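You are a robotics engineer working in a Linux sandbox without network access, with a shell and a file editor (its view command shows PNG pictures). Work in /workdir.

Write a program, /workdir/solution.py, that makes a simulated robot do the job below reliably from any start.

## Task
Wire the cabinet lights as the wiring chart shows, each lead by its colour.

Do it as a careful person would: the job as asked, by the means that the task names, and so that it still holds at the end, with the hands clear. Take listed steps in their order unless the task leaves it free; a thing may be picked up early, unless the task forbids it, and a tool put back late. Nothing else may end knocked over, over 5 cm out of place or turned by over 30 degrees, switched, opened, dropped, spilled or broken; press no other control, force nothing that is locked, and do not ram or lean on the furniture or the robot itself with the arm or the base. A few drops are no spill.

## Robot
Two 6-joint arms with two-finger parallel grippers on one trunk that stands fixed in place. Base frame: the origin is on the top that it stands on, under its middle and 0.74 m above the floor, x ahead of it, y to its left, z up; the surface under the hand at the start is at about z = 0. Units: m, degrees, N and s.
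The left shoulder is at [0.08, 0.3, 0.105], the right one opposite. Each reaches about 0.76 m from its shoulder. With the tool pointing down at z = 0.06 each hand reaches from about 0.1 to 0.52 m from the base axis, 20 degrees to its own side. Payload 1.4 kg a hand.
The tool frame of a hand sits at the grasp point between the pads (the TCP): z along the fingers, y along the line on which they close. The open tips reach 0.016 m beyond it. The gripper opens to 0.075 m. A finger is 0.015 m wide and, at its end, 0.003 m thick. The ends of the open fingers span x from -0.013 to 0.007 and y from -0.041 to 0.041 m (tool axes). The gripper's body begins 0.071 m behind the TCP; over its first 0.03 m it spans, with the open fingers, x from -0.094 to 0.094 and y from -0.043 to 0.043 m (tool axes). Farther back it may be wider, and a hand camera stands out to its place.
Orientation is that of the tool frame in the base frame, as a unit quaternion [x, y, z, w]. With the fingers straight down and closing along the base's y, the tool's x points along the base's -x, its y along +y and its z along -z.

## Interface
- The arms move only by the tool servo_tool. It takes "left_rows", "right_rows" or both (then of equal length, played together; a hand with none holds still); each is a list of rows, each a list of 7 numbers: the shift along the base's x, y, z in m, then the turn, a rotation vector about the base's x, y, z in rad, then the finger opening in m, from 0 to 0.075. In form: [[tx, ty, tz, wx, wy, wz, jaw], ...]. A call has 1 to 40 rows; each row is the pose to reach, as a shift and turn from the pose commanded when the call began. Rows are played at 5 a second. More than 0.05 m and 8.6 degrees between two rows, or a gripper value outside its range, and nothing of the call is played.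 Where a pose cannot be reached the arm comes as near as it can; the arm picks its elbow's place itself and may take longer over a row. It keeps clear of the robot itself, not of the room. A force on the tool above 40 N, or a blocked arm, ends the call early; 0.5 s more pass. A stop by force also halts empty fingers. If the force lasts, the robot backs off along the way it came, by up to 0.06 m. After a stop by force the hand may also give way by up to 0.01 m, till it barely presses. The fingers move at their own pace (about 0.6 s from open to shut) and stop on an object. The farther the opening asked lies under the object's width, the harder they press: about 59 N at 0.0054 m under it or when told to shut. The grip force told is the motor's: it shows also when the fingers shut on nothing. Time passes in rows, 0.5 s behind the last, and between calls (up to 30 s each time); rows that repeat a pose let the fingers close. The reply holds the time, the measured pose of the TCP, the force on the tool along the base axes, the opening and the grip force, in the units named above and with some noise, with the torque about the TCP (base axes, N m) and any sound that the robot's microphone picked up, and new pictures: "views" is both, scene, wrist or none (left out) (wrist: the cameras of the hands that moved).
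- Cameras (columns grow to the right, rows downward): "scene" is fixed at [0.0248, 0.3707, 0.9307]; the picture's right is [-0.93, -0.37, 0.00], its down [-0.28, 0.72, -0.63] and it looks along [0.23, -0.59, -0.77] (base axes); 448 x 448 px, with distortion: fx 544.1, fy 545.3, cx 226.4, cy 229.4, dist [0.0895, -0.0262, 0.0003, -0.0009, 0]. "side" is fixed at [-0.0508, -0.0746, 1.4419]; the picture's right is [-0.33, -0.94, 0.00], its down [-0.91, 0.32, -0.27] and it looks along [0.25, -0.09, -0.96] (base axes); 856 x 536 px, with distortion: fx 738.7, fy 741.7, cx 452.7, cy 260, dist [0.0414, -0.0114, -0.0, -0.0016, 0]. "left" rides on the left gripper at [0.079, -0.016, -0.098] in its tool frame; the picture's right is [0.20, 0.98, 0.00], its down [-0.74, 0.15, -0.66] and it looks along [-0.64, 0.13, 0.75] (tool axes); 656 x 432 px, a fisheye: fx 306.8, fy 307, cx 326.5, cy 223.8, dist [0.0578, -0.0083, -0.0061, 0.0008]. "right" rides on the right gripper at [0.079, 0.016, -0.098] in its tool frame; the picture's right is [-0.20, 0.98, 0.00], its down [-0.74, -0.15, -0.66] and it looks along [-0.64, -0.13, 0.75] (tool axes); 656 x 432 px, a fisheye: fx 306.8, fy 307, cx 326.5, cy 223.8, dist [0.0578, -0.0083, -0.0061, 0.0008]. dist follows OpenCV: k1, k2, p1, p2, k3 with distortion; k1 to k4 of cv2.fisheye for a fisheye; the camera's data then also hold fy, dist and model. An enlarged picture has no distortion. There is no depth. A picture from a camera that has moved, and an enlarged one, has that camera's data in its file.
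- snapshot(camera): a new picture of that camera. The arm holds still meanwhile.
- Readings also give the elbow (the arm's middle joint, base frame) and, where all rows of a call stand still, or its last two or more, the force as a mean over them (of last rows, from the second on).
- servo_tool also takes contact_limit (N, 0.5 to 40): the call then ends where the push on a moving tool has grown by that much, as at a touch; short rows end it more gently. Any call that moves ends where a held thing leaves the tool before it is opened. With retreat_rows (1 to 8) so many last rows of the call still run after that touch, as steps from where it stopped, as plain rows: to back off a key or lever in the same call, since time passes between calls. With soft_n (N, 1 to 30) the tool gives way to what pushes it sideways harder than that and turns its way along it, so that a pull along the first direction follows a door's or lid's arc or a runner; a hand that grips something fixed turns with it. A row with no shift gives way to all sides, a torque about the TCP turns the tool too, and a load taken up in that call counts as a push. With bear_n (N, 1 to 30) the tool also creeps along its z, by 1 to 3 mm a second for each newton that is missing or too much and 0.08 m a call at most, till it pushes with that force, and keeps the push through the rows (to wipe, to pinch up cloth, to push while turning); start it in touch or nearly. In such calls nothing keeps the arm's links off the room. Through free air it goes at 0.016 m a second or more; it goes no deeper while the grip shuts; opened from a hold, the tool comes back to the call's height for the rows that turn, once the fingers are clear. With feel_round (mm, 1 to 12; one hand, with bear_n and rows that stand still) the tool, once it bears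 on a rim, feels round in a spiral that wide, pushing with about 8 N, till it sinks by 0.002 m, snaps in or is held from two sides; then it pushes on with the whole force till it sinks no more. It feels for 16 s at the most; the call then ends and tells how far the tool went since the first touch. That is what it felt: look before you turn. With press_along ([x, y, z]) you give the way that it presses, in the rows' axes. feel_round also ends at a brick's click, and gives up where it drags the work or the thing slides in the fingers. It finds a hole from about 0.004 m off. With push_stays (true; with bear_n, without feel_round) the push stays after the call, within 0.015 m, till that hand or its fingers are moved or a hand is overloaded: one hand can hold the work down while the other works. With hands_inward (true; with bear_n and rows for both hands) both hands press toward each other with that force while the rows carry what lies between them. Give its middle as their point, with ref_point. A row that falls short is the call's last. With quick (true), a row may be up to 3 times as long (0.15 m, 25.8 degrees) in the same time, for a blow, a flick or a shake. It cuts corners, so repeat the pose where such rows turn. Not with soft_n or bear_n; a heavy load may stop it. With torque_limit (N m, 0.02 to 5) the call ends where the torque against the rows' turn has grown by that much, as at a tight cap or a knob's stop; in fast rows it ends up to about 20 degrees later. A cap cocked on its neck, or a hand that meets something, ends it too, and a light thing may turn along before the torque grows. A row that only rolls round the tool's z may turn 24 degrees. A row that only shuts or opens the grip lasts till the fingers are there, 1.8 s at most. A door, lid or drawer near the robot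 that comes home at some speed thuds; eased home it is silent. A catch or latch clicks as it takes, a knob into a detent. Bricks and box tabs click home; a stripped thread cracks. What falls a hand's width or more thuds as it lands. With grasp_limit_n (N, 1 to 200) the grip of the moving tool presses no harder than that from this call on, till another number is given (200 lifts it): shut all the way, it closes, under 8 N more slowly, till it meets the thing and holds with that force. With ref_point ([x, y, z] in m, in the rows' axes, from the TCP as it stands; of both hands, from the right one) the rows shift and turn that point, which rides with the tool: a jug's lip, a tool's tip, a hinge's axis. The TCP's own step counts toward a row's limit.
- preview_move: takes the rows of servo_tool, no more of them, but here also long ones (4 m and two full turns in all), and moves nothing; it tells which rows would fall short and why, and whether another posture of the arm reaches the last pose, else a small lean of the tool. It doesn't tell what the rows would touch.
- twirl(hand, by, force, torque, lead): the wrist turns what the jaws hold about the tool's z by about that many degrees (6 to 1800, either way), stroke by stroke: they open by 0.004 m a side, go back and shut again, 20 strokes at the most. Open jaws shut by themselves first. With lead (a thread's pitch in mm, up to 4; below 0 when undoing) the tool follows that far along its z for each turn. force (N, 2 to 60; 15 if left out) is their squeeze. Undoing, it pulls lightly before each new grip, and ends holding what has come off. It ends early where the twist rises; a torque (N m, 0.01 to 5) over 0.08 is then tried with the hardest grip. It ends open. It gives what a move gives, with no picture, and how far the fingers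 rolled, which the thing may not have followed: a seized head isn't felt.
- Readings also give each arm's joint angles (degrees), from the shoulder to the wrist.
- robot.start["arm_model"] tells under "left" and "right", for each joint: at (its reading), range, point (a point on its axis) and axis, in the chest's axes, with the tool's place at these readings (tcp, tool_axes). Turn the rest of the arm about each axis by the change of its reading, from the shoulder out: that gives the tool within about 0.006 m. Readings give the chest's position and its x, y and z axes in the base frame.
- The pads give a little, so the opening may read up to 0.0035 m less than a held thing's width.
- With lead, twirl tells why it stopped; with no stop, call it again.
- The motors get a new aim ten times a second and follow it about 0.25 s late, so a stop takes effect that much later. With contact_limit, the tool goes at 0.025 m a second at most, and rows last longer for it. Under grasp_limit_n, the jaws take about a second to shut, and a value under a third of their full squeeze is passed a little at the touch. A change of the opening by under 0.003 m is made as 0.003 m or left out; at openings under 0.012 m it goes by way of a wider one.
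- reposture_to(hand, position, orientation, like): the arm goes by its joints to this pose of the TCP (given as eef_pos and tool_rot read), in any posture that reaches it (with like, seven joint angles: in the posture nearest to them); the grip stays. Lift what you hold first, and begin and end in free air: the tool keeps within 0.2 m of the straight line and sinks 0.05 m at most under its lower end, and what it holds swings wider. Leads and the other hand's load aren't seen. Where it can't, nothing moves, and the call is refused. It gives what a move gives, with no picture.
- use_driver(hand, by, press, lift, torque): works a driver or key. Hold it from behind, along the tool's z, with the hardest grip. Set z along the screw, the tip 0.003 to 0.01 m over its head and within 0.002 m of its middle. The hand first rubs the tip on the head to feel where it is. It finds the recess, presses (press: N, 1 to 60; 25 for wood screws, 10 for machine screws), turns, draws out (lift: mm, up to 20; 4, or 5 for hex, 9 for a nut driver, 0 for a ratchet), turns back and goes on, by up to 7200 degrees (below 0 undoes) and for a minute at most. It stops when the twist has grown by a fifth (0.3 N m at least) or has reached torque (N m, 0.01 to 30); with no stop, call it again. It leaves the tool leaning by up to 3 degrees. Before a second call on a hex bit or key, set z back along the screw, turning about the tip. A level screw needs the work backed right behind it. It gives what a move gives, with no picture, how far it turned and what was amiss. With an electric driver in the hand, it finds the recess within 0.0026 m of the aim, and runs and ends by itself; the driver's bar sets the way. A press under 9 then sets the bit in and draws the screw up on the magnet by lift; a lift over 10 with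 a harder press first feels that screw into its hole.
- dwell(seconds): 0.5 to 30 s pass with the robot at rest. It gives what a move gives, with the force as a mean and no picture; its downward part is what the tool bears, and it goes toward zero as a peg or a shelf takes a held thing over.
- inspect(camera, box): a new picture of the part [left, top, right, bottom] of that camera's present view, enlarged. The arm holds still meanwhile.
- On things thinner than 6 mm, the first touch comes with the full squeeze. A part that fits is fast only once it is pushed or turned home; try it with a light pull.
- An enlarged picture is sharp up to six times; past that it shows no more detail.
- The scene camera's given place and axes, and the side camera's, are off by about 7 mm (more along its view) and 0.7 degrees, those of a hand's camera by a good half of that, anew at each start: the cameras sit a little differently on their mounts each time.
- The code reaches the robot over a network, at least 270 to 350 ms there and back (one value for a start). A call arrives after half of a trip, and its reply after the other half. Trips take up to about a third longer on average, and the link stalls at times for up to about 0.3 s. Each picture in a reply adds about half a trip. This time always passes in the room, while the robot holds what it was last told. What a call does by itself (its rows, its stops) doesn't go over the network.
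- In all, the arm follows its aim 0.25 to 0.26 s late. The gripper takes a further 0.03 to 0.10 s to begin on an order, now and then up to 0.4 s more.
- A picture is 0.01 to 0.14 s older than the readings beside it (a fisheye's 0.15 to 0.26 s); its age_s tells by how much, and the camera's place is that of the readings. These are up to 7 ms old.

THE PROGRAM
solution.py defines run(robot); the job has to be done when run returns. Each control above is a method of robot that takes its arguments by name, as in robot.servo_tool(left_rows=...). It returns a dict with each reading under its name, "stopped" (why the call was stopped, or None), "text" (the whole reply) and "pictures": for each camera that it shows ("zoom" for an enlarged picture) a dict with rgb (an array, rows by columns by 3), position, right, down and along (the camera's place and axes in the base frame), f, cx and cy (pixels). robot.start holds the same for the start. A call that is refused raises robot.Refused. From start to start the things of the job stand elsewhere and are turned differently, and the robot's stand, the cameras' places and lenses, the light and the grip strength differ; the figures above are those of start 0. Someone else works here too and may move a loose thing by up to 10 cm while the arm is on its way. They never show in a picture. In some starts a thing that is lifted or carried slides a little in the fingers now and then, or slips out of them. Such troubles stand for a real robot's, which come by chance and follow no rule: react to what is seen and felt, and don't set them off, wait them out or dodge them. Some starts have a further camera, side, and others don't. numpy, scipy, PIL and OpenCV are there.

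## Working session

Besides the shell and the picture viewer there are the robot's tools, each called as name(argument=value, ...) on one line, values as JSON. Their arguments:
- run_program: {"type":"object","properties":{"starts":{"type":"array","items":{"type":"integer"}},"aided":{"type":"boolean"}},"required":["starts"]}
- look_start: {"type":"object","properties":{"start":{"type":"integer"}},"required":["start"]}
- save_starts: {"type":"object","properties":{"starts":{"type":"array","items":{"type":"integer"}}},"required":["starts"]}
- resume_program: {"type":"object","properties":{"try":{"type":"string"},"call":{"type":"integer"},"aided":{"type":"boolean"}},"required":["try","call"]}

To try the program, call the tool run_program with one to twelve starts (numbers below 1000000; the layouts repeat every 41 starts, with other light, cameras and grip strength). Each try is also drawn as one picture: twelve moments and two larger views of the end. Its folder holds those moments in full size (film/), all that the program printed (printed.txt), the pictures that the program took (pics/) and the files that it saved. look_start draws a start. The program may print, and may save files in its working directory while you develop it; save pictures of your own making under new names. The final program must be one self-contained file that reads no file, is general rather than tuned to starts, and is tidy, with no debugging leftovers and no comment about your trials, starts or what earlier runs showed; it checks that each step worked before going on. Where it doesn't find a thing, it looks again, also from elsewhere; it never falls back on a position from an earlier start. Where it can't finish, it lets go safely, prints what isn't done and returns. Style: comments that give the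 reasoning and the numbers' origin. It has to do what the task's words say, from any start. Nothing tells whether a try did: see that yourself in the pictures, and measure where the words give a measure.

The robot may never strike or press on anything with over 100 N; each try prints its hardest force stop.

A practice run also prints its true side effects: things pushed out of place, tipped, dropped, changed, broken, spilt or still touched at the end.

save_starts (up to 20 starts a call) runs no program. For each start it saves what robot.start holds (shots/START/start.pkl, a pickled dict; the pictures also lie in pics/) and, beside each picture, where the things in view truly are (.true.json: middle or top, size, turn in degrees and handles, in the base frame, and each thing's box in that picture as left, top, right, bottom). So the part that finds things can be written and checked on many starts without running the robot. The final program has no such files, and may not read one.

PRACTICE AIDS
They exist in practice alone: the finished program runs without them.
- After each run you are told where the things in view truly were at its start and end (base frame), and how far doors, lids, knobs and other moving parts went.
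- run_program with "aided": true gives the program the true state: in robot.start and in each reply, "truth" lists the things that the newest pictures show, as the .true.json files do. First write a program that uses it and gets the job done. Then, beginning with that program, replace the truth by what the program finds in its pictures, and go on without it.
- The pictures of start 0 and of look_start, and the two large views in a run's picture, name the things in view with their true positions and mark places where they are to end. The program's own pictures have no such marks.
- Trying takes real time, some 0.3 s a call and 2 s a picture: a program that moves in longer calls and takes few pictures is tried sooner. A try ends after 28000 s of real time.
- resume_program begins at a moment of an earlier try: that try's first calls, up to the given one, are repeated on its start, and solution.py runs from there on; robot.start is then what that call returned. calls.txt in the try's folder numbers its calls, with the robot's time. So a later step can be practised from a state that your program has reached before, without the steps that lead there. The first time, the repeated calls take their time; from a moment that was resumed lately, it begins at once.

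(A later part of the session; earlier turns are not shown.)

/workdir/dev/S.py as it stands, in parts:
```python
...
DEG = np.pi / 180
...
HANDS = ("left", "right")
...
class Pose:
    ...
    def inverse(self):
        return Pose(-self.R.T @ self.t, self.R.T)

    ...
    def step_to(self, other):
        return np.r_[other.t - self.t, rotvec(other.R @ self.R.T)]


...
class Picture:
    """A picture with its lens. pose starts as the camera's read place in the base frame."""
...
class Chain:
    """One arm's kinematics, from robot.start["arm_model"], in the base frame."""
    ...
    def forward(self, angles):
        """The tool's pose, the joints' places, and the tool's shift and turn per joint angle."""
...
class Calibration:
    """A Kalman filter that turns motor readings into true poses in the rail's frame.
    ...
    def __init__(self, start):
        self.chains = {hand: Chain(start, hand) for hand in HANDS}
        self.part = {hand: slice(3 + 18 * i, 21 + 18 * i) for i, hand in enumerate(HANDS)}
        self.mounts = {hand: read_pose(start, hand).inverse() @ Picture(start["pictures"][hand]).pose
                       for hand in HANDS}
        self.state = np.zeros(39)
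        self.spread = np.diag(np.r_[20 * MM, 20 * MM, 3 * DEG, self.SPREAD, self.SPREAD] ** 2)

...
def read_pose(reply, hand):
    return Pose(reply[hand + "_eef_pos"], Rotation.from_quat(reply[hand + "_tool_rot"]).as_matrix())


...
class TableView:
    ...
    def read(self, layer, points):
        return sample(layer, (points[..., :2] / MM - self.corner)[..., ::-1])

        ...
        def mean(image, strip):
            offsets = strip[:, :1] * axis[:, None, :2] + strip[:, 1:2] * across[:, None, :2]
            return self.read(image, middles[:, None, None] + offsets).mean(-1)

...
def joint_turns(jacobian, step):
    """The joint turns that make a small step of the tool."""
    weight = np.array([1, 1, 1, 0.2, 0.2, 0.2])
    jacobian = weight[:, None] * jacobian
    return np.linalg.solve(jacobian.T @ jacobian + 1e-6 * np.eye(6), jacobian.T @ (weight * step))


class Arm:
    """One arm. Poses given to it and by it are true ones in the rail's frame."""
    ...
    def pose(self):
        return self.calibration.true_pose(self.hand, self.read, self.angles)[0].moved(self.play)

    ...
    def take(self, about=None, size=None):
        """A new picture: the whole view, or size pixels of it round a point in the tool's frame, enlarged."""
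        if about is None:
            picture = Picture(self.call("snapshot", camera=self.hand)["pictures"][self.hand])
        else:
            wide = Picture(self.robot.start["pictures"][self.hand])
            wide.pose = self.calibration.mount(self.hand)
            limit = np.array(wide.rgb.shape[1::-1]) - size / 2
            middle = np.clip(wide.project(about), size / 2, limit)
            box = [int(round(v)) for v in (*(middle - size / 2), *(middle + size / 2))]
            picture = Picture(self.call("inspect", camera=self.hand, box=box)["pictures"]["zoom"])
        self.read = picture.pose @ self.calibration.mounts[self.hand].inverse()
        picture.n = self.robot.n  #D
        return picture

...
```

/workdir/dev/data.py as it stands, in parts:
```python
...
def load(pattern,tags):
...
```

View /workdir/runs/021_start7/film.png

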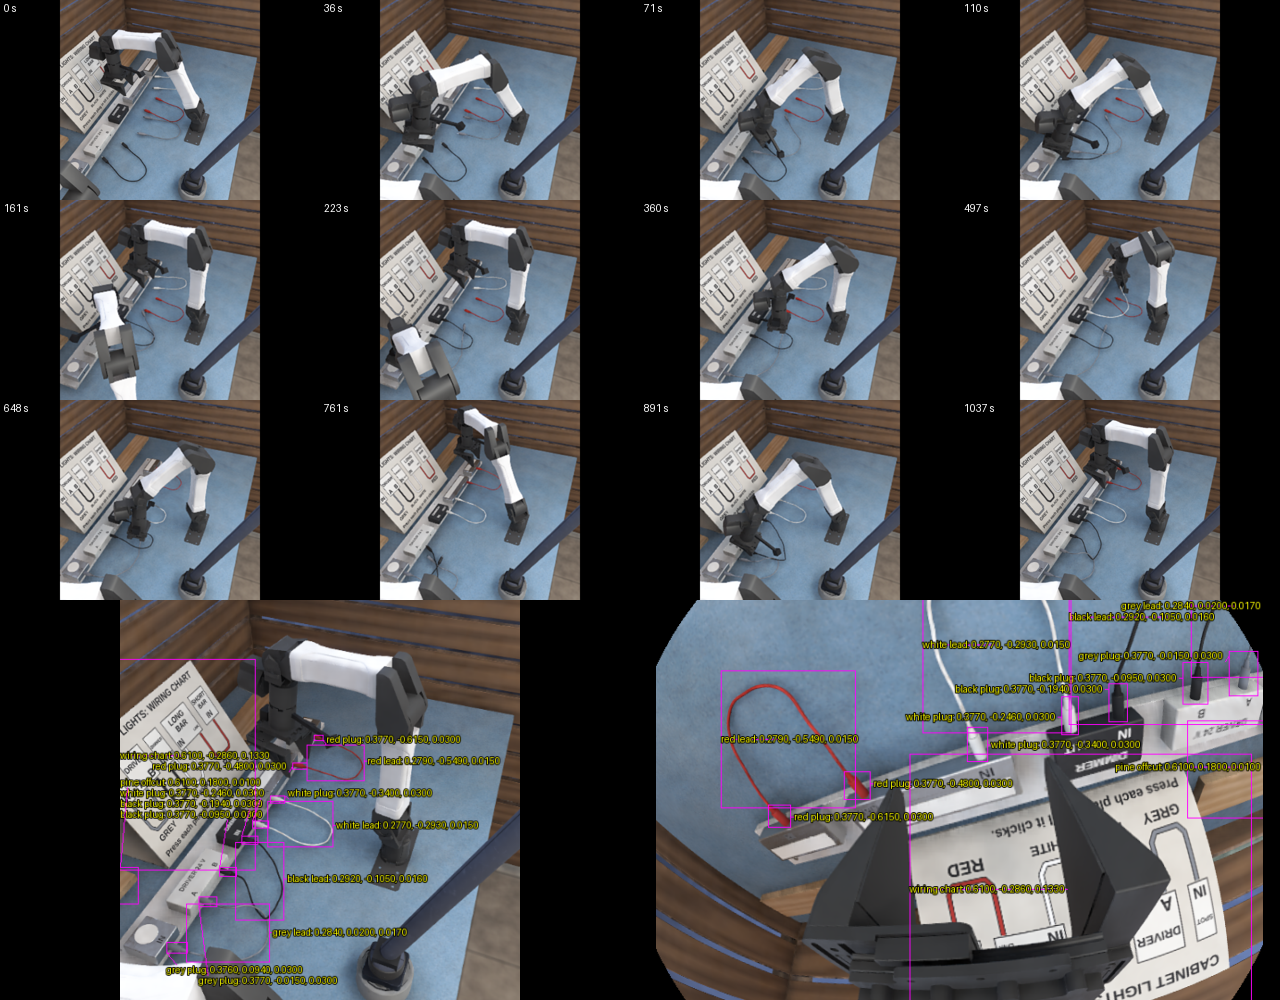

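```bash
cd /workdir && grep -h -A12 -E "^(draw|aside)" runs/021_start*/out.txt | grep -E "^(draw|aside)|shut|pinch|glide|SETB" | sed -E 's/ +/ /g' | awk '/^(draw|aside)/{printf "\n%s | ", substr($0,1,75); next} /pinch/{printf "%s %s | ", $3,$4; next} /glide/{g=$0; next} /shut /&&!/SETB/{sub(/ ?glide (end )?[0-9]+/,"",g); printf "%s %s", g, $2; next}' | sed -E 's/ +/ /g' | cut -c1-170
```

```text
aside 20 grey black [-88. 123.6] hold 2 0.028 right -0.0 to 0 [-67. 223.6] | 1.0 [1.] | [-2.9 -1.4 -0.1] 0.011
aside 143 grey None [-77. 53.7] hold 6 0.028 right -0.0 to 0 [-37. 233.7] - | 0.86 [1.] | [0.5 0.4 0.4] 0.0108
aside 222 white red [-153.4 -251.2] hold 2 0.028 right -0.0 to 0 [-172. -21 | 1.0 [1.] | [-1.7 3.5 -0.1] 0.0108
aside 20 red white [-122.4 -64.9] hold 2 0.028 right -0.0 to 0 [ -97. -115. | 1.0 [1.] | [-0.1 0.4 0. ] 0.0108
aside 198 grey black [-37.6 161.4] hold 2 0.028 left -0.0 to 0 [-37. 221.4] | 1.0 [1.] | [-2.7 0.7 0.8] 0.0108
aside 215 grey black [-86.7 76.8] hold 2 0.028 left -0.0 to 0 [-172. 176.8] | 1.0 [1.] | [-0.1 0. -0.3] 0.0108
aside 230 grey black [-149.8 165.3] hold 2 0.028 left -0.0 to 0 [-172. 125. | 1.0 [1.] | [-0.6 -0.2 1.4] 0.0111
draw 100 white [-139.6 -201.1] crossed 7 hold 10 0.028 right to [-230.7 -12 | 1.0 [1.] | [-0. -1.2 -0.7] 0.0015
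aside 149 grey black [-34. 108.4] hold 2 0.028 left -0.0 to 0 [-37. 228.4] | 1.0 [1.] | [0.6 0. 0.5] 0.0107
draw 261 grey [-107.1 102.8] crossed 17 hold 20 0.028 left to [-153.4 311.5 | 1.0 [1.] | [-0.6 -0.3 -0.8] 0.0
draw 272 grey [-110.3 103.1] crossed 17 hold 20 0.028 left to [-137.3 316.1 | 1.0 [1.] | [-0.8 -0.5 -0.6] 0.0
draw 283 grey [-110.3 105.2] crossed 16 hold 19 0.021 left to [-134.8 308.2 | 0.98 [1.] | [ 1. -0.4 -0.4] 0.0018
aside 27 grey black [-17.7 212.4] hold 2 0.028 right -0.0 to 0 [-37. 312.4] | 0.98 [1.] | [1.2 0.4 0.1] 0.0108
aside 42 grey black [-11.7 105.8] hold 2 0.028 right -0.0 to 0 [-37. 225.8] | 1.0 [1.] | [ 1.1 0.2 -0.1] 0.011 [-0.8 0.8 0.2] 0.011
draw 177 grey [-33. 216.1] crossed 14 hold 17 0.028 right to [-176.2 282.8] | 0.89 [1.] | [ 1. -1. 0.2] 0.0024
draw 214 grey [-110.8 194.9] crossed 9 hold 12 0.028 right to [-191.2 306.9 | 1.0 [1.] | [ 0.5 0.7 -0.3] 0.0007
draw 225 grey [-112.7 192.4] crossed 9 hold 12 0.028 right to [-191.4 305.4 | 0.7 [1.] | [ 0.2 0.1 -0.4] 0.0004
aside 333 red white [-151.5 -31.4] hold 2 0.028 right -0.0 to 0 [-172. 0.] | 1.0 [1.] | [-0. -0. -0.6] 0.011
aside 59 grey None [-120.7 60.5] hold 6 0.028 left -0.0 to 0 [-67. 140.5] - | 0.78 [1.] | [0.5 0.3 0.1] 0.0109
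aside 179 white red [ -55.7 -267. ] hold 2 0.028 right -0.0 to 0 [ -37. -16 | 1.0 [1.] | [-2.8 -0.2 -0.1] 0.0106
draw 295 white [-105.2 -238.3] crossed 8 hold 11 0.028 right to [-163.7 -12 | 1.0 [1.] | [-1.2 -0.9 0.2] 0.0022
draw 148 black [-116.3 281. ] crossed 8 hold 11 0.028 left to [-129.3 153.7 | 1.0 [1.] | [-0.8 -0.7 -0.7] 0.0008
draw 160 black [-113.3 279.7] crossed 8 hold 11 0.028 left to [-125.6 152.3 | 1.0 [1.] | [-1. 0.6 -0.2] 0.0014
aside 173 black None [-130. 209.5] hold 2 0.028 left 180.0 to 24 [-71.6 214 | 1.0 [1.] | [-0.8 1. 0.3] 0.011
aside 226 white red [ -23.1 -244. ] hold 2 0.028 right -0.0 to 0 [ -37. -16 | 1.0 [1.] | [ 0.5 -0.6 0.8] 0.011
aside 244 white red [ -12.2 -346.7] hold 2 0.028 right -0.0 to 0 [ -67. -36 | 1.0 [1.] | [-2.2 -0.4 0.8] 0.011
aside 323 white None [ -37.7 -156.7] hold 4 0.028 right -0.0 to 0 [ -37. -1 | 1.0 [1.] | [0.1 0.3 1.3] 0.0107
draw 373 white [-115.3 -244.3] crossed 9 hold 12 0.028 right to [-139.6 -11 | 1.0 [1.] | [ 1. 1.1 -0. ] 0.0017
aside 21 grey black [-106.8 108.4] hold 2 0.028 left -0.0 to 0 [-67. 228.4] | 1.0 [1.] | [-1.1 0.2 0.6] 0.0109
aside 144 grey None [-62.1 51.2] hold 6 0.028 left -0.0 to 0 [-37. 231.2] - | 0.96 [1.] | [-0.2 -0.7 -1.2] 0.0114
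draw 158 grey [-38.7 235.1] crossed 8 hold 11 0.028 left to [-165.3 218. ] | 0.89 [1.] | [-0. 0.1 -0.4] 0.002
aside 171 grey None [-103.7 234.4] hold 10 0.028 left -0.0 to 0 [-37. 254.4 | 0.75 [1.] | [-0.8 0.3 0.5] 0.0024
aside 184 red grey [ -9.4 233.4] hold 2 0.028 left -0.0 to 0 [-101.6 230. ] | 1.0 [1.] | [ 0.2 0. -0.2] 0.0109
aside 215 grey None [-292.5 708.4] hold 10 0.028 left -0.0 to 4 [-97. 304.5 | 0.63 [1.] | [-0.1 -0.3 -0.9] 0.0
aside 288 grey None [-290.3 707.1] hold 20 0.028 left -0.0 to 0 [-67. 324.5 | 
aside 345 grey None [-239.6 690.4] hold 20 0.028 left 180.0 to 13 [-38.2 29 | 1.0 [1.] | [-0.7 -0.7 -1. ] 0.0
aside 362 white red [ -60.5 -285.6] hold 2 0.028 right -0.0 to 0 [ -37. -16 | 1.0 [1.] | [-0.8 0.1 -0.6] 0.0109
aside 513 white None [-158.3 -277.5] hold 4 0.028 right -0.0 to 0 [ -67. -1 | 1.0 [1.] | [1.1 0. 0.7] 0.0111
aside 23 grey black [-95.2 117.7] hold 2 0.028 right -0.0 to 0 [-37. 237.7] | 1.0 [1.] | [ 0.4 -0.1 -0.1] 0.011
aside 96 grey None [ -4.1 250.4] hold 4 0.028 left 180.0 to 7 [-38.2 295.9] | 0.99 [1.] | [0.6 0.2 0.1] 0.011
draw 148 grey [-106. 60.7] crossed 8 hold 11 0.028 right to [-131. 186.] 0. | 1.0 [1.] | [0.5 0.7 0.5] 0.001
draw 160 grey [-107.6 59.2] crossed 8 hold 11 0.028 right to [-121.8 186.1] | 0.99 [1.] | [ 0.1 -0.4 0.4] 0.001
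draw 173 grey [-113.3 57.8] crossed 9 hold 12 0.021 right to [-124.6 195.1] | 1.0 [1.] | [1.1 1.2 0. ] 0.001
aside 184 grey None [-113.2 58.4] hold 12 0.028 right 180.0 to 4 [-38.2 232 | 0.94 [1.] | [-0.2 0.2 -0.3] 0.001
aside 196 grey None [-114. 59.1] hold 12 0.021 right 180.0 to 5 [-38.2 233. | 0.93 [1.] | [ 0.8 -0.9 -0.3] 0.001
aside 208 grey None [-109. 60.2] hold 10 0.028 right -0.0 to 0 [-37. 240.2] | 1.0 [1.] | [-0.3 0.5 0.2] 0.001
aside 223 red white [-62.1 -26.7] hold 2 0.028 right -0.0 to 0 [ -37. -100. | 1.0 [1.] | [ 1.2 -0.2 0.3] 0.011
aside 371 grey None [-110.7 59.9] hold 14 0.021 right 180.0 to 7 [-38.2 234 | 0.98 [1.] | [ 0.2 -0.4 -0.4] 0.001
aside 384 grey None [-112. 58.3] hold 20 0.028 left -0.0 to 0 [-37. 238.3] | 0.93 [1.] | [-0.8 0.2 -0.4] 0.0015
aside 405 grey None [-50.9 175.8] hold 4 0.028 right 180.0 to 3 [-38.2 270. | 0.79 [1.] | [-0.2 0.2 -0.3] 0.0107
aside 472 black None [-51. 247.3] hold 6 0.028 right -0.0 to 0 [-37. 204.4] | 1.0 [1.] | 
aside 487 grey black [-78.9 53.2] hold 2 0.028 right 180.0 to 4 [-38.2 287. | 0.89 [1.] | [-0.5 -1.1 -0.3] 0.0112
aside 532 grey None [ -4.3 257.1] hold 2 0.028 right 180.0 to 0 [-38.2 231. | 0.95 [1.] | [-0.8 0.3 -0. ] 0.011
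```

```bash
cd /workdir && for a in "0 177" "25 106" "14 291" "14 438" "14 470" "12 408"; do set -- $a; echo "== $a"; grep -B14 "^SETBACK $2" runs/021_start$1/out.txt | sed -E 's/ +/ /g' | grep -E "held|glide|push|load" | tail -8| cut -c1-120; done
```

```text
== 0 177
 glide end 165 [0.9 0.9 1.2]
 held 169 0.8 [-0.3 -0.2 -0.5] [-0.3 -0.3 0.3] [0. 2.1 0.2]
 glide 172 [ 6.9 -0.8 -2.9]
 glide 173 [ 2.9 0.5 -0.8]
 glide 174 [1.7 0.6 0.7]
 glide 175 [-1.2 -1.4 -0.4]
 glide 176 [0.8 2. 2.4]
 glide end 177 [-1.4 -2.4 -2.7]
== 25 106
 glide 94 [ 0.3 -0.7 0.2]
 held 98 1.0 [ 0.6 -0.3 -0.3] [ 0.6 -0.3 -0. ] [ 0. 0.8 -0. ]
 glide 101 [ 5.1 0.8 -1.1]
 glide 102 [3.6 0.9 1.7]
 glide 103 [ 1.1 1.4 -0.8]
 glide 104 [ 0.8 -1.9 0.7]
 glide 105 [-1.1 2.9 -2.2]
 glide end 106 [ 4.1 -2.9 4.4]
== 14 291
 glide end 279 [ 1.7 -0.7 0.3]
 held 283 0.94 [-0.5 0.4 0.9] [-0.5 0.4 0.2] [-0. -1.8 0.1]
 glide 286 [ 4.2 0.2 -4.6]
 glide 287 [ 2.9 -0.6 0.4]
 glide 288 [1.8 0.7 1.7]
 glide 289 [-0.5 0.8 -1.3]
 glide 290 [-0.5 -1.1 0.9]
 glide end 291 [-2.5 2.1 -1.9]
== 14 438
 glide 426 [ 0.2 -0.5 -0.1]
 held 430 1.0 [-0.6 -0.4 0.3] [-0.6 -0.4 0.2] [-0. -0.1 -0.1]
 glide 433 [ 7.4 -1. 5.1]
 glide 434 [ 3.3 0.3 -2. ]
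 glide 435 [1.2 0.2 1.2]
 glide 436 [ 0.8 0.1 -0.8]
 glide 437 [ 2.3 -3.3 4. ]
 glide end 438 [-2.4 3.5 -4.7]
== 14 470
 glide 458 [ 1.3 -1. -0. ]
 held 462 0.93 [ 1.4 -0.5 0.8] [ 1.4 -0.4 0.3] [ 0. -1.2 -0.3]
 glide 465 [ 5.4 1.1 -0.5]
 glide 466 [ 2.5 0.4 -1.3]
 glide 467 [ 2.6 -1.5 -0.2]
 glide 468 [-0.6 2.1 2.7]
 glide 469 [ 1.6 -0.9 2.8]
 glide end 470 [-3.2 1.9 -4.5]
== 12 408
 push 397 22 ((0, 3),) [12.4 11. -9.3] [ 3.2 0.8 -0.2] T(-25 12 -8.5; -90 85)
 held 400 0.7 [-0.2 -0.1 0.2] [-0.2 -0.1 0.1] [-0. -0.1 0.1]
 glide 403 [ 6.6 0. -1.6]
 glide 404 [ 4.6 -0.3 -0.7]
 glide 405 [-1.5 1.3 -0.8]
 glide 406 [ 2.8 -3.2 6.2]
 glide 407 [-1.4 2.8 -2. ]
 glide end 408 [ 0.4 -2.5 2.8]
```

```bash
cd /workdir && cat > dev/t40.py <<'E'
from data import *
import sys
# commanded joint step against the joints' real turn, call by call
def rows(run,lo=0,hi=10**6):
    L=pickle.load(open(f'/workdir/runs/{run}/log.pkl','rb')); st=L[0][2]
    ch={h:Chain(st,h) for h in HANDS}; last={h:(read_pose(st,h),np.array(st[h+'_joint angles'])[Chain.JOINTS]*DEG) for h in HANDS}
    for i,(name,k,o) in enumerate(L):
        if name!='servo_tool': continue
        h='left' if 'left_rows' in k else 'right'; r=np.array(k[h+'_rows']); now=(read_pose(o,h),np.array(o[h+'_joint angles'])[Chain.JOINTS]*DEG)
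        J=ch[h].forward(last[h][1])[2]
        if lo<=i<=hi: yield i,h,len(r),joint_turns(J,r[-1,:6])/DEG,joint_turns(J,last[h][0].step_to(now[0]))/DEG,now[1]/DEG,o
        last[h]=now
if __name__=='__main__':
  for a in sys.argv[1:]:
    run,rng=a.split(':'); print(a)
    for i,h,n,c,t,q,o in rows(run,*map(int,rng.split('-'))): print(i,h[0],n,'cmd',c.round(2),'got',t.round(2),np.round(o[h+'_wrist_force'],0))
E
cd dev && python t40.py 021_start25:97-107 021_start14:429-438 021_start0:168-177
```

```text
021_start25:97-107
97 l 6 cmd [ 0.29  1.29  7.75 -9.04 -0.05  0.  ] got [ 0.21  0.93  7.8  -8.77 -0.24 -0.11] [-0.  1.  2.]
99 l 8 cmd [ -5.35   8.63 -10.13  -0.18  -0.81  -5.54] got [ -5.21   9.07 -10.66  -0.29  -0.86  -5.63] [-4.  2. -1.]
102 l 4 cmd [-0.25  0.69 -0.52 -0.    0.   -0.  ] got [-0.17  0.58 -0.22 -0.21 -0.   -0.04] [-4.  2. -0.]
103 l 4 cmd [-0.25 -0.27 -0.24 -0.    0.    0.  ] got [-0.13 -0.02 -0.48  0.05 -0.03 -0.05] [-1. -0.  0.]
104 l 4 cmd [-0.19  0.35  0.15 -0.    0.    0.  ] got [-0.47  0.09  0.15  0.07 -0.15  0.04] [ 1. -0.  2.]
105 l 4 cmd [ 0.29  0.1  -0.67 -0.   -0.   -0.  ] got [ 0.48  0.26 -0.94  0.21  0.12  0.07] [-3.  3. -1.]
106 l 5 cmd [-0.45  0.17  0.58  0.    0.    0.  ] got [-0.36 -0.19  1.55 -0.21 -0.13 -0.11] [ 1. -2.  0.]
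107 l 8 cmd [ 2.7  -4.46  9.65 -4.25  0.86  2.29] got [ 2.42 -4.49  9.5  -4.18  0.17  1.66] [0. 0. 1.]
021_start14:429-438
429 r 6 cmd [-0.05  0.56  8.36 -8.95  0.   -0.08] got [-0.27  1.04  7.18 -7.65 -0.2  -0.3 ] [ 0. -0.  1.]
431 r 8 cmd [  6.44   7.82 -11.06   1.91   1.43   6.24] got [ 6.47  7.56 -9.86  0.25  0.93  5.43] [-4.  4. -1.]
434 r 7 cmd [ 0.27 -0.49 -0.67 -0.   -0.    0.  ] got [ 0.23 -0.12 -1.24  0.66  0.05  0.19] [-2.  1. -1.]
435 r 4 cmd [ 0.17  0.94 -0.36 -0.   -0.    0.  ] got [ 0.16  0.72 -0.48 -0.02 -0.05  0.03] [-3.  4. -1.]
436 r 3 cmd [ 0.06 -0.61 -0.01  0.   -0.   -0.  ] got [ 0.02 -0.1  -0.27  0.29 -0.07  0.04] [ 2. -3.  0.]
437 r 3 cmd [ 0.04  0.63 -0.11 -0.    0.    0.  ] got [ 0.2   0.07  0.82 -0.17  0.12 -0.01] [ 2. -2.  1.]
438 r 6 cmd [-0.2   0.03 -1.19 -0.    0.    0.  ] got [-0.18  0.06 -1.82  0.21  0.05 -0.02] [-5.  4. -2.]
021_start0:168-177
168 r 6 cmd [-0.05  0.62  7.98 -8.35 -0.    0.01] got [ 0.02  0.11  7.8  -7.29  0.41  0.18] [-0. -0.  1.]
170 r 8 cmd [-6.56  7.55 -9.86 -0.95 -0.11 -6.76] got [-6.59  7.59 -9.87 -1.15  0.05 -5.9 ] [-4. -3. -0.]
173 r 6 cmd [-0.38  0.9  -1.21 -0.    0.   -0.  ] got [-0.44  0.58 -0.55 -0.06 -0.01 -0.2 ] [-4. -2. -1.]
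174 r 4 cmd [-0.07  0.36 -0.36 -0.   -0.   -0.  ] got [-0.11  0.41 -0.32  0.06  0.    0.04] [-3. -3. -1.]
175 r 3 cmd [-0.07  0.08 -0.25 -0.    0.   -0.  ] got [-0.05  0.34 -0.68 -0.1   0.03 -0.13] [-3. -4. -2.]
176 r 3 cmd [-0.16 -0.19  0.53  0.    0.    0.  ] got [-0.14 -0.11  0.66  0.09 -0.   -0.03] [-1. -1. -1.]
177 r 5 cmd [ 0.22 -0.35 -0.74 -0.   -0.   -0.  ] got [ 0.23  0.03 -1.02  0.2   0.03  0.09] [ 1.  1. -2.]
```

```bash
cd /workdir/dev && cat > t41.py <<'E'
from t40 import *
import re
D=[]
for r in sorted(glob.glob('/workdir/runs/021_start*')):
    run=r.split('/')[-1]; prev=None; seq=[]
    for i,h,n,c,t,q,o in rows(run):
        nud=np.abs(c[3:]).max()<0.004 and np.abs(c[:3]).max()>0.005
        if nud: D.append(dict(run=run,i=i,h=h,n=n,c=c,t=t,pc=prev[0],pt=prev[1],first=not prev[2],q=q,time=o['time']))
        prev=(c,t,nud)
pickle.dump(D,open('nudges.pkl','wb'))
print(len(D))
for j in range(3):
    print('joint',j)
    for same in (1,0):
        S=[d for d in D if not d['first'] and (np.sign(d['c'][j])==np.sign(d['pc'][j]))==same and abs(d['pt'][j])>0.1 and np.sign(d['pt'][j])==np.sign(d['pc'][j])]
        for lo,hi in ((0,0.1),(0.1,0.2),(0.2,0.35),(0.35,0.5),(0.5,0.7),(0.7,1.5)):
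            e=[(d['t'][j]-d['c'][j])*np.sign(d['c'][j]) for d in S if lo<=abs(d['c'][j])<hi]
            if len(e)>2: print('  same' if same else '  rev ',lo,hi,len(e),np.round(np.percentile(e,[10,25,50,75,90]),2))
for j in range(3,6): print(j,np.round(np.percentile([d['t'][j] for d in D],[5,25,50,75,95]),2))
E
python t41.py
```

```text
513
joint 0
  same 0 0.1 49 [-0.13 -0.07  0.01  0.06  0.09]
  same 0.1 0.2 24 [-0.14 -0.1  -0.01  0.03  0.16]
  same 0.2 0.35 8 [-0.14 -0.12 -0.04  0.05  0.1 ]
  rev  0 0.1 15 [-0.09 -0.07 -0.03  0.03  0.12]
  rev  0.1 0.2 59 [-0.18 -0.11 -0.05  0.    0.05]
  rev  0.2 0.35 52 [-0.14 -0.08 -0.03  0.02  0.09]
  rev  0.35 0.5 3 [-0.08 -0.07 -0.05  0.    0.04]
joint 1
  same 0 0.1 34 [-0.05 -0.03  0.02  0.14  0.25]
  same 0.1 0.2 44 [-0.21 -0.11 -0.01  0.15  0.22]
  same 0.2 0.35 46 [-0.19 -0.06  0.07  0.21  0.3 ]
  same 0.35 0.5 32 [-0.16 -0.12 -0.01  0.13  0.32]
  same 0.5 0.7 11 [-0.18 -0.15 -0.07  0.03  0.1 ]
  same 0.7 1.5 7 [-0.1  -0.06 -0.03  0.13  0.26]
  rev  0 0.1 4 [-0.24 -0.12 -0.02  0.05  0.11]
  rev  0.1 0.2 6 [-0.14 -0.09 -0.08 -0.05  0.  ]
  rev  0.2 0.35 8 [-0.27 -0.25 -0.2  -0.18 -0.14]
  rev  0.35 0.5 8 [-0.34 -0.31 -0.23 -0.07  0.05]
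  rev  0.5 0.7 31 [-0.56 -0.5  -0.39 -0.2   0.05]
  rev  0.7 1.5 17 [-0.59 -0.41 -0.37 -0.22 -0.11]
joint 2
  same 0 0.1 45 [-0.13 -0.1  -0.03  0.1   0.25]
  same 0.1 0.2 27 [-0.29 -0.09  0.09  0.22  0.38]
  same 0.2 0.35 38 [-0.07  0.04  0.14  0.23  0.44]
  same 0.35 0.5 19 [-0.19 -0.06  0.03  0.19  0.34]
  same 0.5 0.7 5 [-0.07 -0.07  0.18  0.31  0.54]
  same 0.7 1.5 5 [-0.01  0.05  0.23  0.55  0.94]
  rev  0 0.1 14 [-0.38 -0.14 -0.07  0.05  0.14]
  rev  0.1 0.2 7 [-0.37 -0.19  0.01  0.11  0.12]
  rev  0.2 0.35 6 [-0.43 -0.3  -0.17 -0.09  0.01]
  rev  0.35 0.5 5 [-0.43 -0.19 -0.16  0.07  0.35]
  rev  0.5 0.7 45 [-0.34 -0.26 -0.09  0.19  0.4 ]
  rev  0.7 1.5 45 [-0.36 -0.26 -0.03  0.27  0.56]
3 [-0.41 -0.12 -0.01  0.1   0.45]
4 [-0.17 -0.05 -0.    0.05  0.15]
5 [-0.23 -0.08 -0.02  0.04  0.15]
```

```bash
cd /workdir/dev && cat > t42.py <<'E'
from t40 import *
D=[]
for r in sorted(glob.glob('/workdir/runs/021_start*')):
    run=r.split('/')[-1]; prev=None
    st=pickle.load(open(r+'/log.pkl','rb'))[0][2]; ch={h:Chain(st,h) for h in HANDS}
    for i,h,n,c,t,q,o in rows(run):
        nud=np.abs(c[3:]).max()<0.004 and np.abs(c[:3]).max()>0.005
        J=ch[h].forward(q*DEG)[2]; tau=-J.T@np.r_[o[h+'_wrist_force'],o[h+'_wrist_torque']]
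        if nud: D.append(dict(run=run,i=i,h=h,n=n,c=c,t=t,pc=prev[0],pt=prev[1],first=not prev[2],q=q,tau=tau,ptau=prev[3]))
        prev=(c,t,nud,tau)
pickle.dump(D,open('nudges.pkl','wb'))
for j in range(6):
    dl=np.array([d['c'][j]-d['t'][j] for d in D]); dt=np.array([d['tau'][j]-d['ptau'][j] for d in D])
    k=np.polyfit(dt,dl,1); print(j,'deg per Nm',k.round(3),'1/K',round(1/Arm.STIFFNESS[j]/DEG,3),'corr',np.corrcoef(dl,dt)[0,1].round(2),'sd',dl.std().round(2),(dl-np.polyval(k,dt)).std().round(3),'tau',np.percentile([d['tau'][j] for d in D],[5,25,50,75,95]).round(2))
for j in range(3):
    for s in (1,-1):
        S=[d for d in D if d['t'][j]*s>0.12]
        print(j,s,len(S),'tau after moving this way',np.percentile([d['tau'][j] for d in S],[10,25,50,75,90]).round(2))
print(pickle.load(open(r+'/log.pkl','rb'))[40][2]['text'])
E
python t42.py
```

```text
0 deg per Nm [-0.04 -0.  ] 1/K 0.239 corr -0.11 sd 0.11 0.109 tau [-0.35 -0.16 -0.01  0.13  0.36]
1 deg per Nm [ 0.02 -0.02] 1/K 0.239 corr 0.05 sd 0.24 0.236 tau [-0.87 -0.51 -0.26  0.26  1.47]
2 deg per Nm [0.03 0.01] 1/K 0.239 corr 0.14 sd 0.32 0.319 tau [-1.75 -1.35 -0.97  0.02  1.61]
3 deg per Nm [ 0.03 -0.  ] 1/K 2.865 corr 0.1 sd 0.26 0.257 tau [-1.4  -0.94 -0.72 -0.17  0.81]
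4 deg per Nm [0.07 0.01] 1/K 5.73 corr 0.09 sd 0.11 0.106 tau [-0.17 -0.07  0.01  0.08  0.17]
5 deg per Nm [0.03 0.03] 1/K 5.73 corr 0.03 sd 0.12 0.121 tau [-0.16 -0.05  0.01  0.08  0.17]
0 1 134 tau after moving this way [-0.21 -0.08  0.05  0.16  0.33]
0 -1 177 tau after moving this way [-0.31 -0.23 -0.09  0.05  0.18]
1 1 352 tau after moving this way [-0.69 -0.52 -0.32 -0.07  0.72]
1 -1 51 tau after moving this way [-0.45  0.03  0.28  0.51  0.81]
2 1 103 tau after moving this way [-0.66  0.25  0.89  1.38  1.84]
2 -1 329 tau after moving this way [-1.68 -1.44 -1.19 -0.82  0.04]
taken
```

```bash
cd /workdir/dev && cat > t43.py <<'E'
from t40 import *
D=pickle.load(open('nudges.pkl','rb'))
S=[d for d in D if not d['first']]
for j in range(4):
    A=np.array([np.r_[d['c'][:3],d['pc'][:3],d['pt'][:4]] for d in S]); y=np.array([d['t'][j] for d in S])
    k,*_=np.linalg.lstsq(A,y,rcond=None); print(j,'c',k[:3].round(2),'pc',k[3:6].round(2),'pt',k[6:].round(2),'resid',(y-A@k).std().round(3))
for run in sorted({d['run'] for d in D}):
  for h in HANDS:
    R=[d for d in S if d['run']==run and d['h']==h]
    if len(R)<8: continue
    print(run,h,len(R),[ (np.array([(d['t'][j]-d['c'][j])*np.sign(d['c'][j]) for d in R]).mean().round(2), np.array([(d['t'][j]-d['c'][j]) for d in R]).std().round(2)) for j in range(4)].__repr__().replace('np.float64',''))
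# motion between the end of a move and the next picture
out=[]
for r in sorted(glob.glob('/workdir/runs/021_start*')):
    L=pickle.load(open(r+'/log.pkl','rb')); st=L[0][2]; cal=Calibration(st)
    for (n0,k0,o0),(n1,k1,o1) in zip(L[1:],L[2:]):
        if n0=='servo_tool' and n1=='snapshot':
            h=k1['camera']; p=Picture(o1['pictures'][h]).pose@cal.mounts[h].inverse(); out.append(np.linalg.norm(read_pose(o0,h).t-p.t))
print(np.percentile(out,[25,50,75,90,99])*1000)
E
python t43.py
```

```text
0 c [0.8  0.   0.01] pc [ 0.38 -0.09 -0.07] pt [-0.32  0.07  0.06 -0.02] resid 0.091
1 c [-0.02  0.55 -0.24] pc [ 0.09  0.25 -0.  ] pt [-0.14 -0.14 -0.05 -0.1 ] resid 0.179
2 c [-0.01  0.14  1.12] pc [-0.03  0.04  0.41] pt [ 0.01 -0.12 -0.35  0.04] resid 0.259
3 c [-0.01  0.01 -0.2 ] pc [-0.03  0.04 -0.08] pt [-0.02 -0.02  0.07  0.16] resid 0.214
021_start0 right 33 [((-0.02), (0.09)), ((0.02), (0.22)), ((0.07), (0.26)), ((-0.1), (0.17))]
021_start1 left 15 [((-0.01), (0.1)), ((0.05), (0.2)), ((0.03), (0.2)), ((-0.17), (0.31))]
021_start1 right 14 [((-0.03), (0.07)), ((-0.07), (0.18)), ((-0.03), (0.3)), ((-0.07), (0.22))]
021_start12 left 21 [((0.01), (0.1)), ((-0.01), (0.25)), ((0.28), (0.49)), ((-0.23), (0.37))]
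021_start12 right 16 [((-0.0), (0.05)), ((-0.04), (0.12)), ((-0.03), (0.17)), ((-0.02), (0.11))]
021_start14 left 14 [((-0.04), (0.1)), ((-0.02), (0.26)), ((0.13), (0.24)), ((-0.18), (0.28))]
021_start14 right 43 [((-0.01), (0.1)), ((-0.09), (0.26)), ((0.06), (0.33)), ((-0.06), (0.27))]
021_start16 left 13 [((0.02), (0.1)), ((-0.15), (0.17)), ((-0.04), (0.12)), ((0.03), (0.09))]
021_start16 right 15 [((-0.02), (0.1)), ((-0.05), (0.16)), ((0.04), (0.16)), ((-0.02), (0.12))]
021_start25 left 17 [((0.02), (0.15)), ((-0.07), (0.26)), ((0.12), (0.32)), ((-0.01), (0.14))]
021_start25 right 13 [((-0.01), (0.11)), ((-0.02), (0.24)), ((-0.06), (0.13)), ((-0.12), (0.26))]
021_start5 left 29 [((-0.01), (0.08)), ((-0.09), (0.32)), ((-0.01), (0.2)), ((-0.05), (0.21))]
021_start5 right 18 [((-0.03), (0.09)), ((0.02), (0.19)), ((0.17), (0.37)), ((-0.09), (0.2))]
021_start7 right 42 [((0.0), (0.11)), ((-0.1), (0.21)), ((-0.07), (0.24)), ((0.0), (0.14))]
[0.31 0.43 0.58 0.76 1.29]
```

```bash
cd /workdir && cat > dev/t44.py <<'E'
import re,glob,sys,numpy as np
# the last glide before each first push, and whether the tip entered at once
rows=[]
for f in sorted(glob.glob(f'runs/{sys.argv[1]}_start*/out.txt')):
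    L=open(f).read().split('\n'); g=[]
    for i,l in enumerate(L):
        if l.startswith('  held'): g=[]
        if l.startswith('  glide'): g.append([float(x) for x in re.search(r'\[(.*)\]',l).group(1).split()])
        if l.startswith('  load') and g:
            v=[float(x) for x in re.search(r'\[(.*?)\]',l).group(1).split()]
            nxt=[m for m in L[i+1:i+16]]; k=next((n for n,m in enumerate(nxt) if m.startswith('  relax')),None)
            rows.append((f.split('/')[1][4:],l.split()[1],len(g),g[-1],v[0],k,nxt[k].split()[2] if k is not None else None)); g=[]
print(len(rows),'entered at once',sum(r[4]>3 for r in rows),'snapped',sum(r[6]=='True' for r in rows))
print('nudges',np.bincount([r[2]-1 for r in rows]))
for r in rows:
    if r[4]<3 or r[6]!='True' or max(abs(r[3][1]),abs(r[3][2]))>0.9: print(r)
E
python dev/t44.py 021
```

```text
75 entered at once 71 snapped 67
nudges [ 0  2 16 16  8 33]
('start0', '207', 6, [-0.4, 0.5, -1.4], 6.5, 2, 'True')
('start0', '258', 3, [1.6, -0.0, -0.1], 2.4, 4, 'False')
('start0', '372', 6, [-1.2, -0.2, -0.9], 7.0, 8, 'False')
('start1', '57', 6, [0.4, -1.2, -1.5], 6.0, 2, 'True')
('start1', '92', 6, [-0.8, 0.2, 2.8], 2.3, 4, 'False')
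('start12', '42', 6, [0.0, -0.8, -0.3], 6.7, 8, 'False')
('start12', '64', 6, [-0.3, -0.5, -0.2], 5.1, 8, 'False')
('start12', '249', 6, [-2.2, -1.1, -0.9], 5.8, 2, 'True')
('start12', '389', 6, [-0.4, -0.1, -0.4], 4.5, 8, 'False')
('start12', '441', 6, [-1.7, -0.7, -1.5], 2.8, 4, 'False')
('start14', '538', 6, [-1.7, 2.0, -1.7], 7.0, 3, 'True')
('start16', '129', 6, [0.4, -1.2, 0.3], 7.0, 2, 'True')
('start25', '135', 6, [2.4, -1.5, 1.7], 6.2, 3, 'True')
('start5', '470', 6, [0.7, 1.6, 0.9], 2.6, 4, 'False')
('start5', '488', 6, [-1.1, 0.0, -1.9], 6.8, 2, 'True')
('start5', '548', 6, [-0.3, 2.1, 1.0], 6.2, 2, 'True')
('start7', '325', 6, [-0.9, 1.7, -0.9], 6.8, 2, 'True')
```

```bash
cd /workdir && for a in "0 372 385" "12 42 54" "12 64 76" "12 389 399" "0 258 265" "5 470 476"; do set -- $a; echo "== $a"; awk -v lo=$(($2-12)) -v hi=$3 '{n=($1=="glide"&&$2=="end")?$3:$2} n>=lo&&n<=hi&&($1=="held"||$1=="push"||$1=="load"||$1=="relax"||$1=="text")' runs/021_start$1/out.txt | sed -E 's/ +/ /g; s/\(\(0, 0\),\)//; s/\(\)//' | cut -c1-110; done
```

```text
== 0 372 385
 held 361 0.8 [-0.5 -0.1 0.3] [-0.5 -0.2 0.1] [-0. -0.5 0.2]
 push 370 5  [5.9 0.1 0.3] [ 0.2 -0.9 0.1] T(-21 -13 1.5; -90 88)
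 push 371 11  [9.1 0.9 0.8] [ 0.2 -0.2 0.2] T(-19 -13 1.5; -90 87)
 load 372 [7. 0.1 0.5] [-2.1 -0.8 -0.8]
 push 373 16  [11.8 1. 0.2] [-0.1 0.1 0.2] T(-18 -13 1.5; -90 86)
 push 374 20  [14.8 0.7 0.2] [ 0.1 0.3 -0.1] T(-15 -13 1.5; -91 86)
 push 375 23  [15.2 0.5 -0.5] [ 0.1 0.6 -0.1] T(-15 -13 1.5; -91 86)
 push 376 22 ((0, -1.5),) [14.9 0.5 -0.8] [ 0.1 0.6 -0.1] T(-15 -13 1.5; -91 86)
 push 377 22 ((0, 1.5),) [15.1 0.5 -0.2] [ 0.1 0.5 -0.1] T(-15 -13 1.5; -91 86)
 push 378 22 ((0, -3),) [15.1 0.3 -1.2] [ 0.4 0.5 -0.2] T(-15 -13 1.5; -91 86)
 push 379 24 ((0, -1),) [15.6 0.5 -0.9] [ 0.4 0.5 -0.2] T(-15 -13 1.5; -91 86)
 push 380 22 ((0, 3),) [15.6 0.7 0.5] [ 0.4 0.5 -0.2] T(-15 -13 1.5; -91 86)
 relax 381 False [ 9.4 -1.2 1.4] T(-15 -13 0.5; -89 91)
 held 383 0.77 [-0.1 0.1 -0.3] [-0.1 0. 0.1] [0. 0.8 0.2]
== 12 42 54
 held 31 0.97 [1.3 0.1 0.4] [ 1.3 0.2 -0. ] [ 0. -1.1 -0.3]
 push 40 5  [ 4.4 -0.8 2.2] [ 0. -0.8 -0.1] T(-19 5 1.5; -90 87)
 push 41 11  [ 8.7 -0.7 2. ] [ 0. -0.6 -0.1] T(-16 5 1.5; -90 87)
 load 42 [6.7 0.5 1.3] [-1.7 1.2 -0.7]
 push 43 16  [10.6 0.8 1.7] [ 0.1 -0.2 0. ] T(-15 5 1.5; -90 86)
 push 44 20  [12.1 -0.5 -1.5] [0.1 0.3 0. ] T(-14 5 -1.5; -90 95)
 push 45 23  [13.1 -0. -2.3] [ 0.1 0.4 -0.1] T(-14 5 -2.5; -90 97)
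 push 46 22 ((0, -1.5),) [12.8 0.4 -3.3] [0.2 0.4 0. ] T(-14 5 -2.5; -91 99)
 push 47 22 ((0, 1.5),) [13.4 0.1 -2.8] [0.2 0.4 0. ] T(-14 5 -2.5; -91 100)
 push 48 22 ((0, -3),) [13.1 0.3 -4.4] [0.2 0.5 0. ] T(-14 5 -3.5; -91 101)
 push 49 24 ((0, -1),) [13.7 0.4 -4.5] [0.2 0.5 0. ] T(-14 5 -3.5; -91 103)
 push 50 22 ((0, 3),) [13.7 0.6 -3.8] [0.2 0.8 0. ] T(-14 5 -3.5; -91 102)
 relax 51 False [-4.6 -0.9 1.2] T(-28 5 0.5; -90 92)
 held 53 0.91 [-1.2 -0. 1.2] [-1.2 0. 0.1] [ 0. -2.8 -0.1]
== 12 64 76
 held 53 0.91 [-1.2 -0. 1.2] [-1.2 0. 0.1] [ 0. -2.8 -0.1]
 push 62 5  [ 4.5 -0.2 0.1] [ 0.2 -0.7 -0.1] T(-18 5 0.5; -90 90)
 push 63 11  [7. 0.3 0.1] [ 0.2 -0.6 0.1] T(-17 5 0.5; -90 90)
 load 64 [ 5.1 0.5 -0.3] [-1.8 -0.1 -0.3]
 push 65 16  [10.4 0.3 -0.3] [ 0.3 -0.1 0. ] T(-15 5 0.5; -90 90)
 push 66 20  [11.9 0.8 -2.9] [0.3 0.4 0.2] T(-14 5 -1.5; -91 96)
 push 67 23  [12.7 0.9 -3.8] [0.3 0.4 0. ] T(-14 5 -2.5; -91 98)
 push 68 22 ((0, -1.5),) [12.5 1.4 -4.2] [0.3 0.4 0.3] T(-14 5 -2.5; -91 98)
 push 69 22 ((0, 1.5),) [12.7 1.1 -3.5] [0.3 0.4 0.2] T(-14 5 -2.5; -91 98)
 push 70 22 ((0, -3),) [12.5 0.7 -5.5] [0.3 0.4 0.2] T(-14 5 -3.5; -91 101)
 push 71 24 ((0, -1),) [13.4 0.6 -5.4] [0.3 0.5 0.1] T(-14 5 -3.5; -91 101)
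 push 72 22 ((0, 3),) [13.2 1. -4.3] [0.3 0.7 0.3] T(-14 5 -3.5; -91 101)
 relax 73 False [-3.9 0.3 -0.5] T(-27 5 -0.5; -91 95)
 held 75 0.89 [-0.4 -0. 2.9] [-0.3 -0.1 0.3] [-0. -6.5 0.1]
== 12 389 399
 held 378 0.67 [-0.3 0.3 1.4] [-0.3 0.5 0.3] [-0. -2.8 -0.6]
 push 387 5  [ 5.7 4.7 -0.2] [ 0.9 -0.8 0.5] T(-26 7 1.5; -88 88)
 push 388 11  [ 7.8 6.4 -0.5] [ 1.2 -0.8 0.3] T(-26 8 1.5; -89 87)
 load 389 [ 4.5 4.8 -0.9] [-3.4 -1.3 -0. ]
 push 390 16  [ 9.6 6.9 -0.8] [ 1.5 -0.6 0.4] T(-26 8 1.5; -89 87)
 push 391 20  [11.2 7.7 -2.4] [ 2. -0.3 -0.2] T(-26 8 -0.5; -90 87)
 push 392 23  [12.3 9.8 -5.3] [ 2.3 -0.2 0. ] T(-25 11 -3.5; -90 86)
 push 393 22 ((0, -1.5),) [12.3 10.4 -6.5] [2.4 0. 0.1] T(-25 11 -4.5; -90 86)
 push 394 22 ((0, 1.5),) [12.1 10.2 -6. ] [2.5 0. 0.1] T(-25 11 -4.5; -90 86)
 push 395 22 ((0, -3),) [ 12. 10.8 -10.6] [ 2.6 0.3 -0.1] T(-25 12 -9.5; -90 86)
 push 396 24 ((0, -1),) [12.8 11.3 -9.7] [ 2.6 0.1 -0.1] T(-25 12 -9.5; -90 86)
 push 397 22 ((0, 3),) [12.4 11. -9.3] [ 3.2 0.8 -0.2] T(-25 12 -8.5; -90 85)
 relax 398 False [-9.8 1.8 -1.4] T(-38 6 -0.5; -89 87)
== 0 258 265
 held 250 0.93 [ 1.3 -0.1 0.5] [ 1.3 -0.1 0. ] [-0. -1.1 -0.2]
 push 256 5  [3.5 4.5 0.8] [ 0.7 -0.7 0.5] T(-29 -10 1.5; -89 89)
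 push 257 11  [6. 5.3 1.1] [ 1.2 -0.4 0.7] T(-29 -10 1.5; -89 89)
 load 258 [2.4 3.6 1.1] [-3.4 -1.6 -0.4]
 push 259 5 ((3.5, 0), (-3.5, 0), (0, 0)) [ 4.4 6.9 -1.4] [1.5 0.6 0.4] T(-29 -6 -0.5; -89 88)
 push 260 5  [ 3.9 6.9 -2.7] [1.3 0.4 0.3] T(-29 -6 -3.5; -89 88)
 push 261 11  [ 5.7 7.1 -2.9] [1.5 0. 0.6] T(-29 -6 -3.5; -89 88)
 load 262 [ 2.4 6.6 -3.9] [-3. -0.7 -1.2]
 relax 263 False [-8.7 -0.7 -0.5] T(-38 -11 -0.5; -89 89)
 held 265 0.9 [-0. 0.1 0. ] [-0. 0. 0.] [-0. -0. 0.2]
== 5 470 476
 held 459 0.93 [ 1.4 -0.2 1. ] [ 1.4 -0.1 0.3] [-0. -1.6 -0.2]
 push 468 5  [ 5.1 -4.2 2.4] [-0.5 -0.3 -0.6] T(-31 20 2.5; -91 89)
 push 469 11  [ 8. -8.5 -0.5] [-1.6 -0.1 -0.2] T(-31 17 -0.5; -90 88)
 load 470 [ 2.6 -5.8 -1.1] [-5.2 2.4 -0.8]
 push 471 5 ((3.5, 0), (-3.5, 0), (0, 0)) [ 6. -8.2 -0.6] [-1.6 1.2 -0.3] T(-31 16 0.5; -91 87)
 push 472 5  [ 5.9 -8. -1.3] [-1.8 0.6 -0.2] T(-31 16 -2.5; -91 87)
 push 473 11  [ 7.8 -9.2 -1.4] [-1.6 0.2 -0.5] T(-30 16 -2.5; -91 88)
 load 474 [ 2.8 -7.7 -3.1] [-5. 1.7 -1.6]
 relax 475 False [-6. -0. 0.6] 
```

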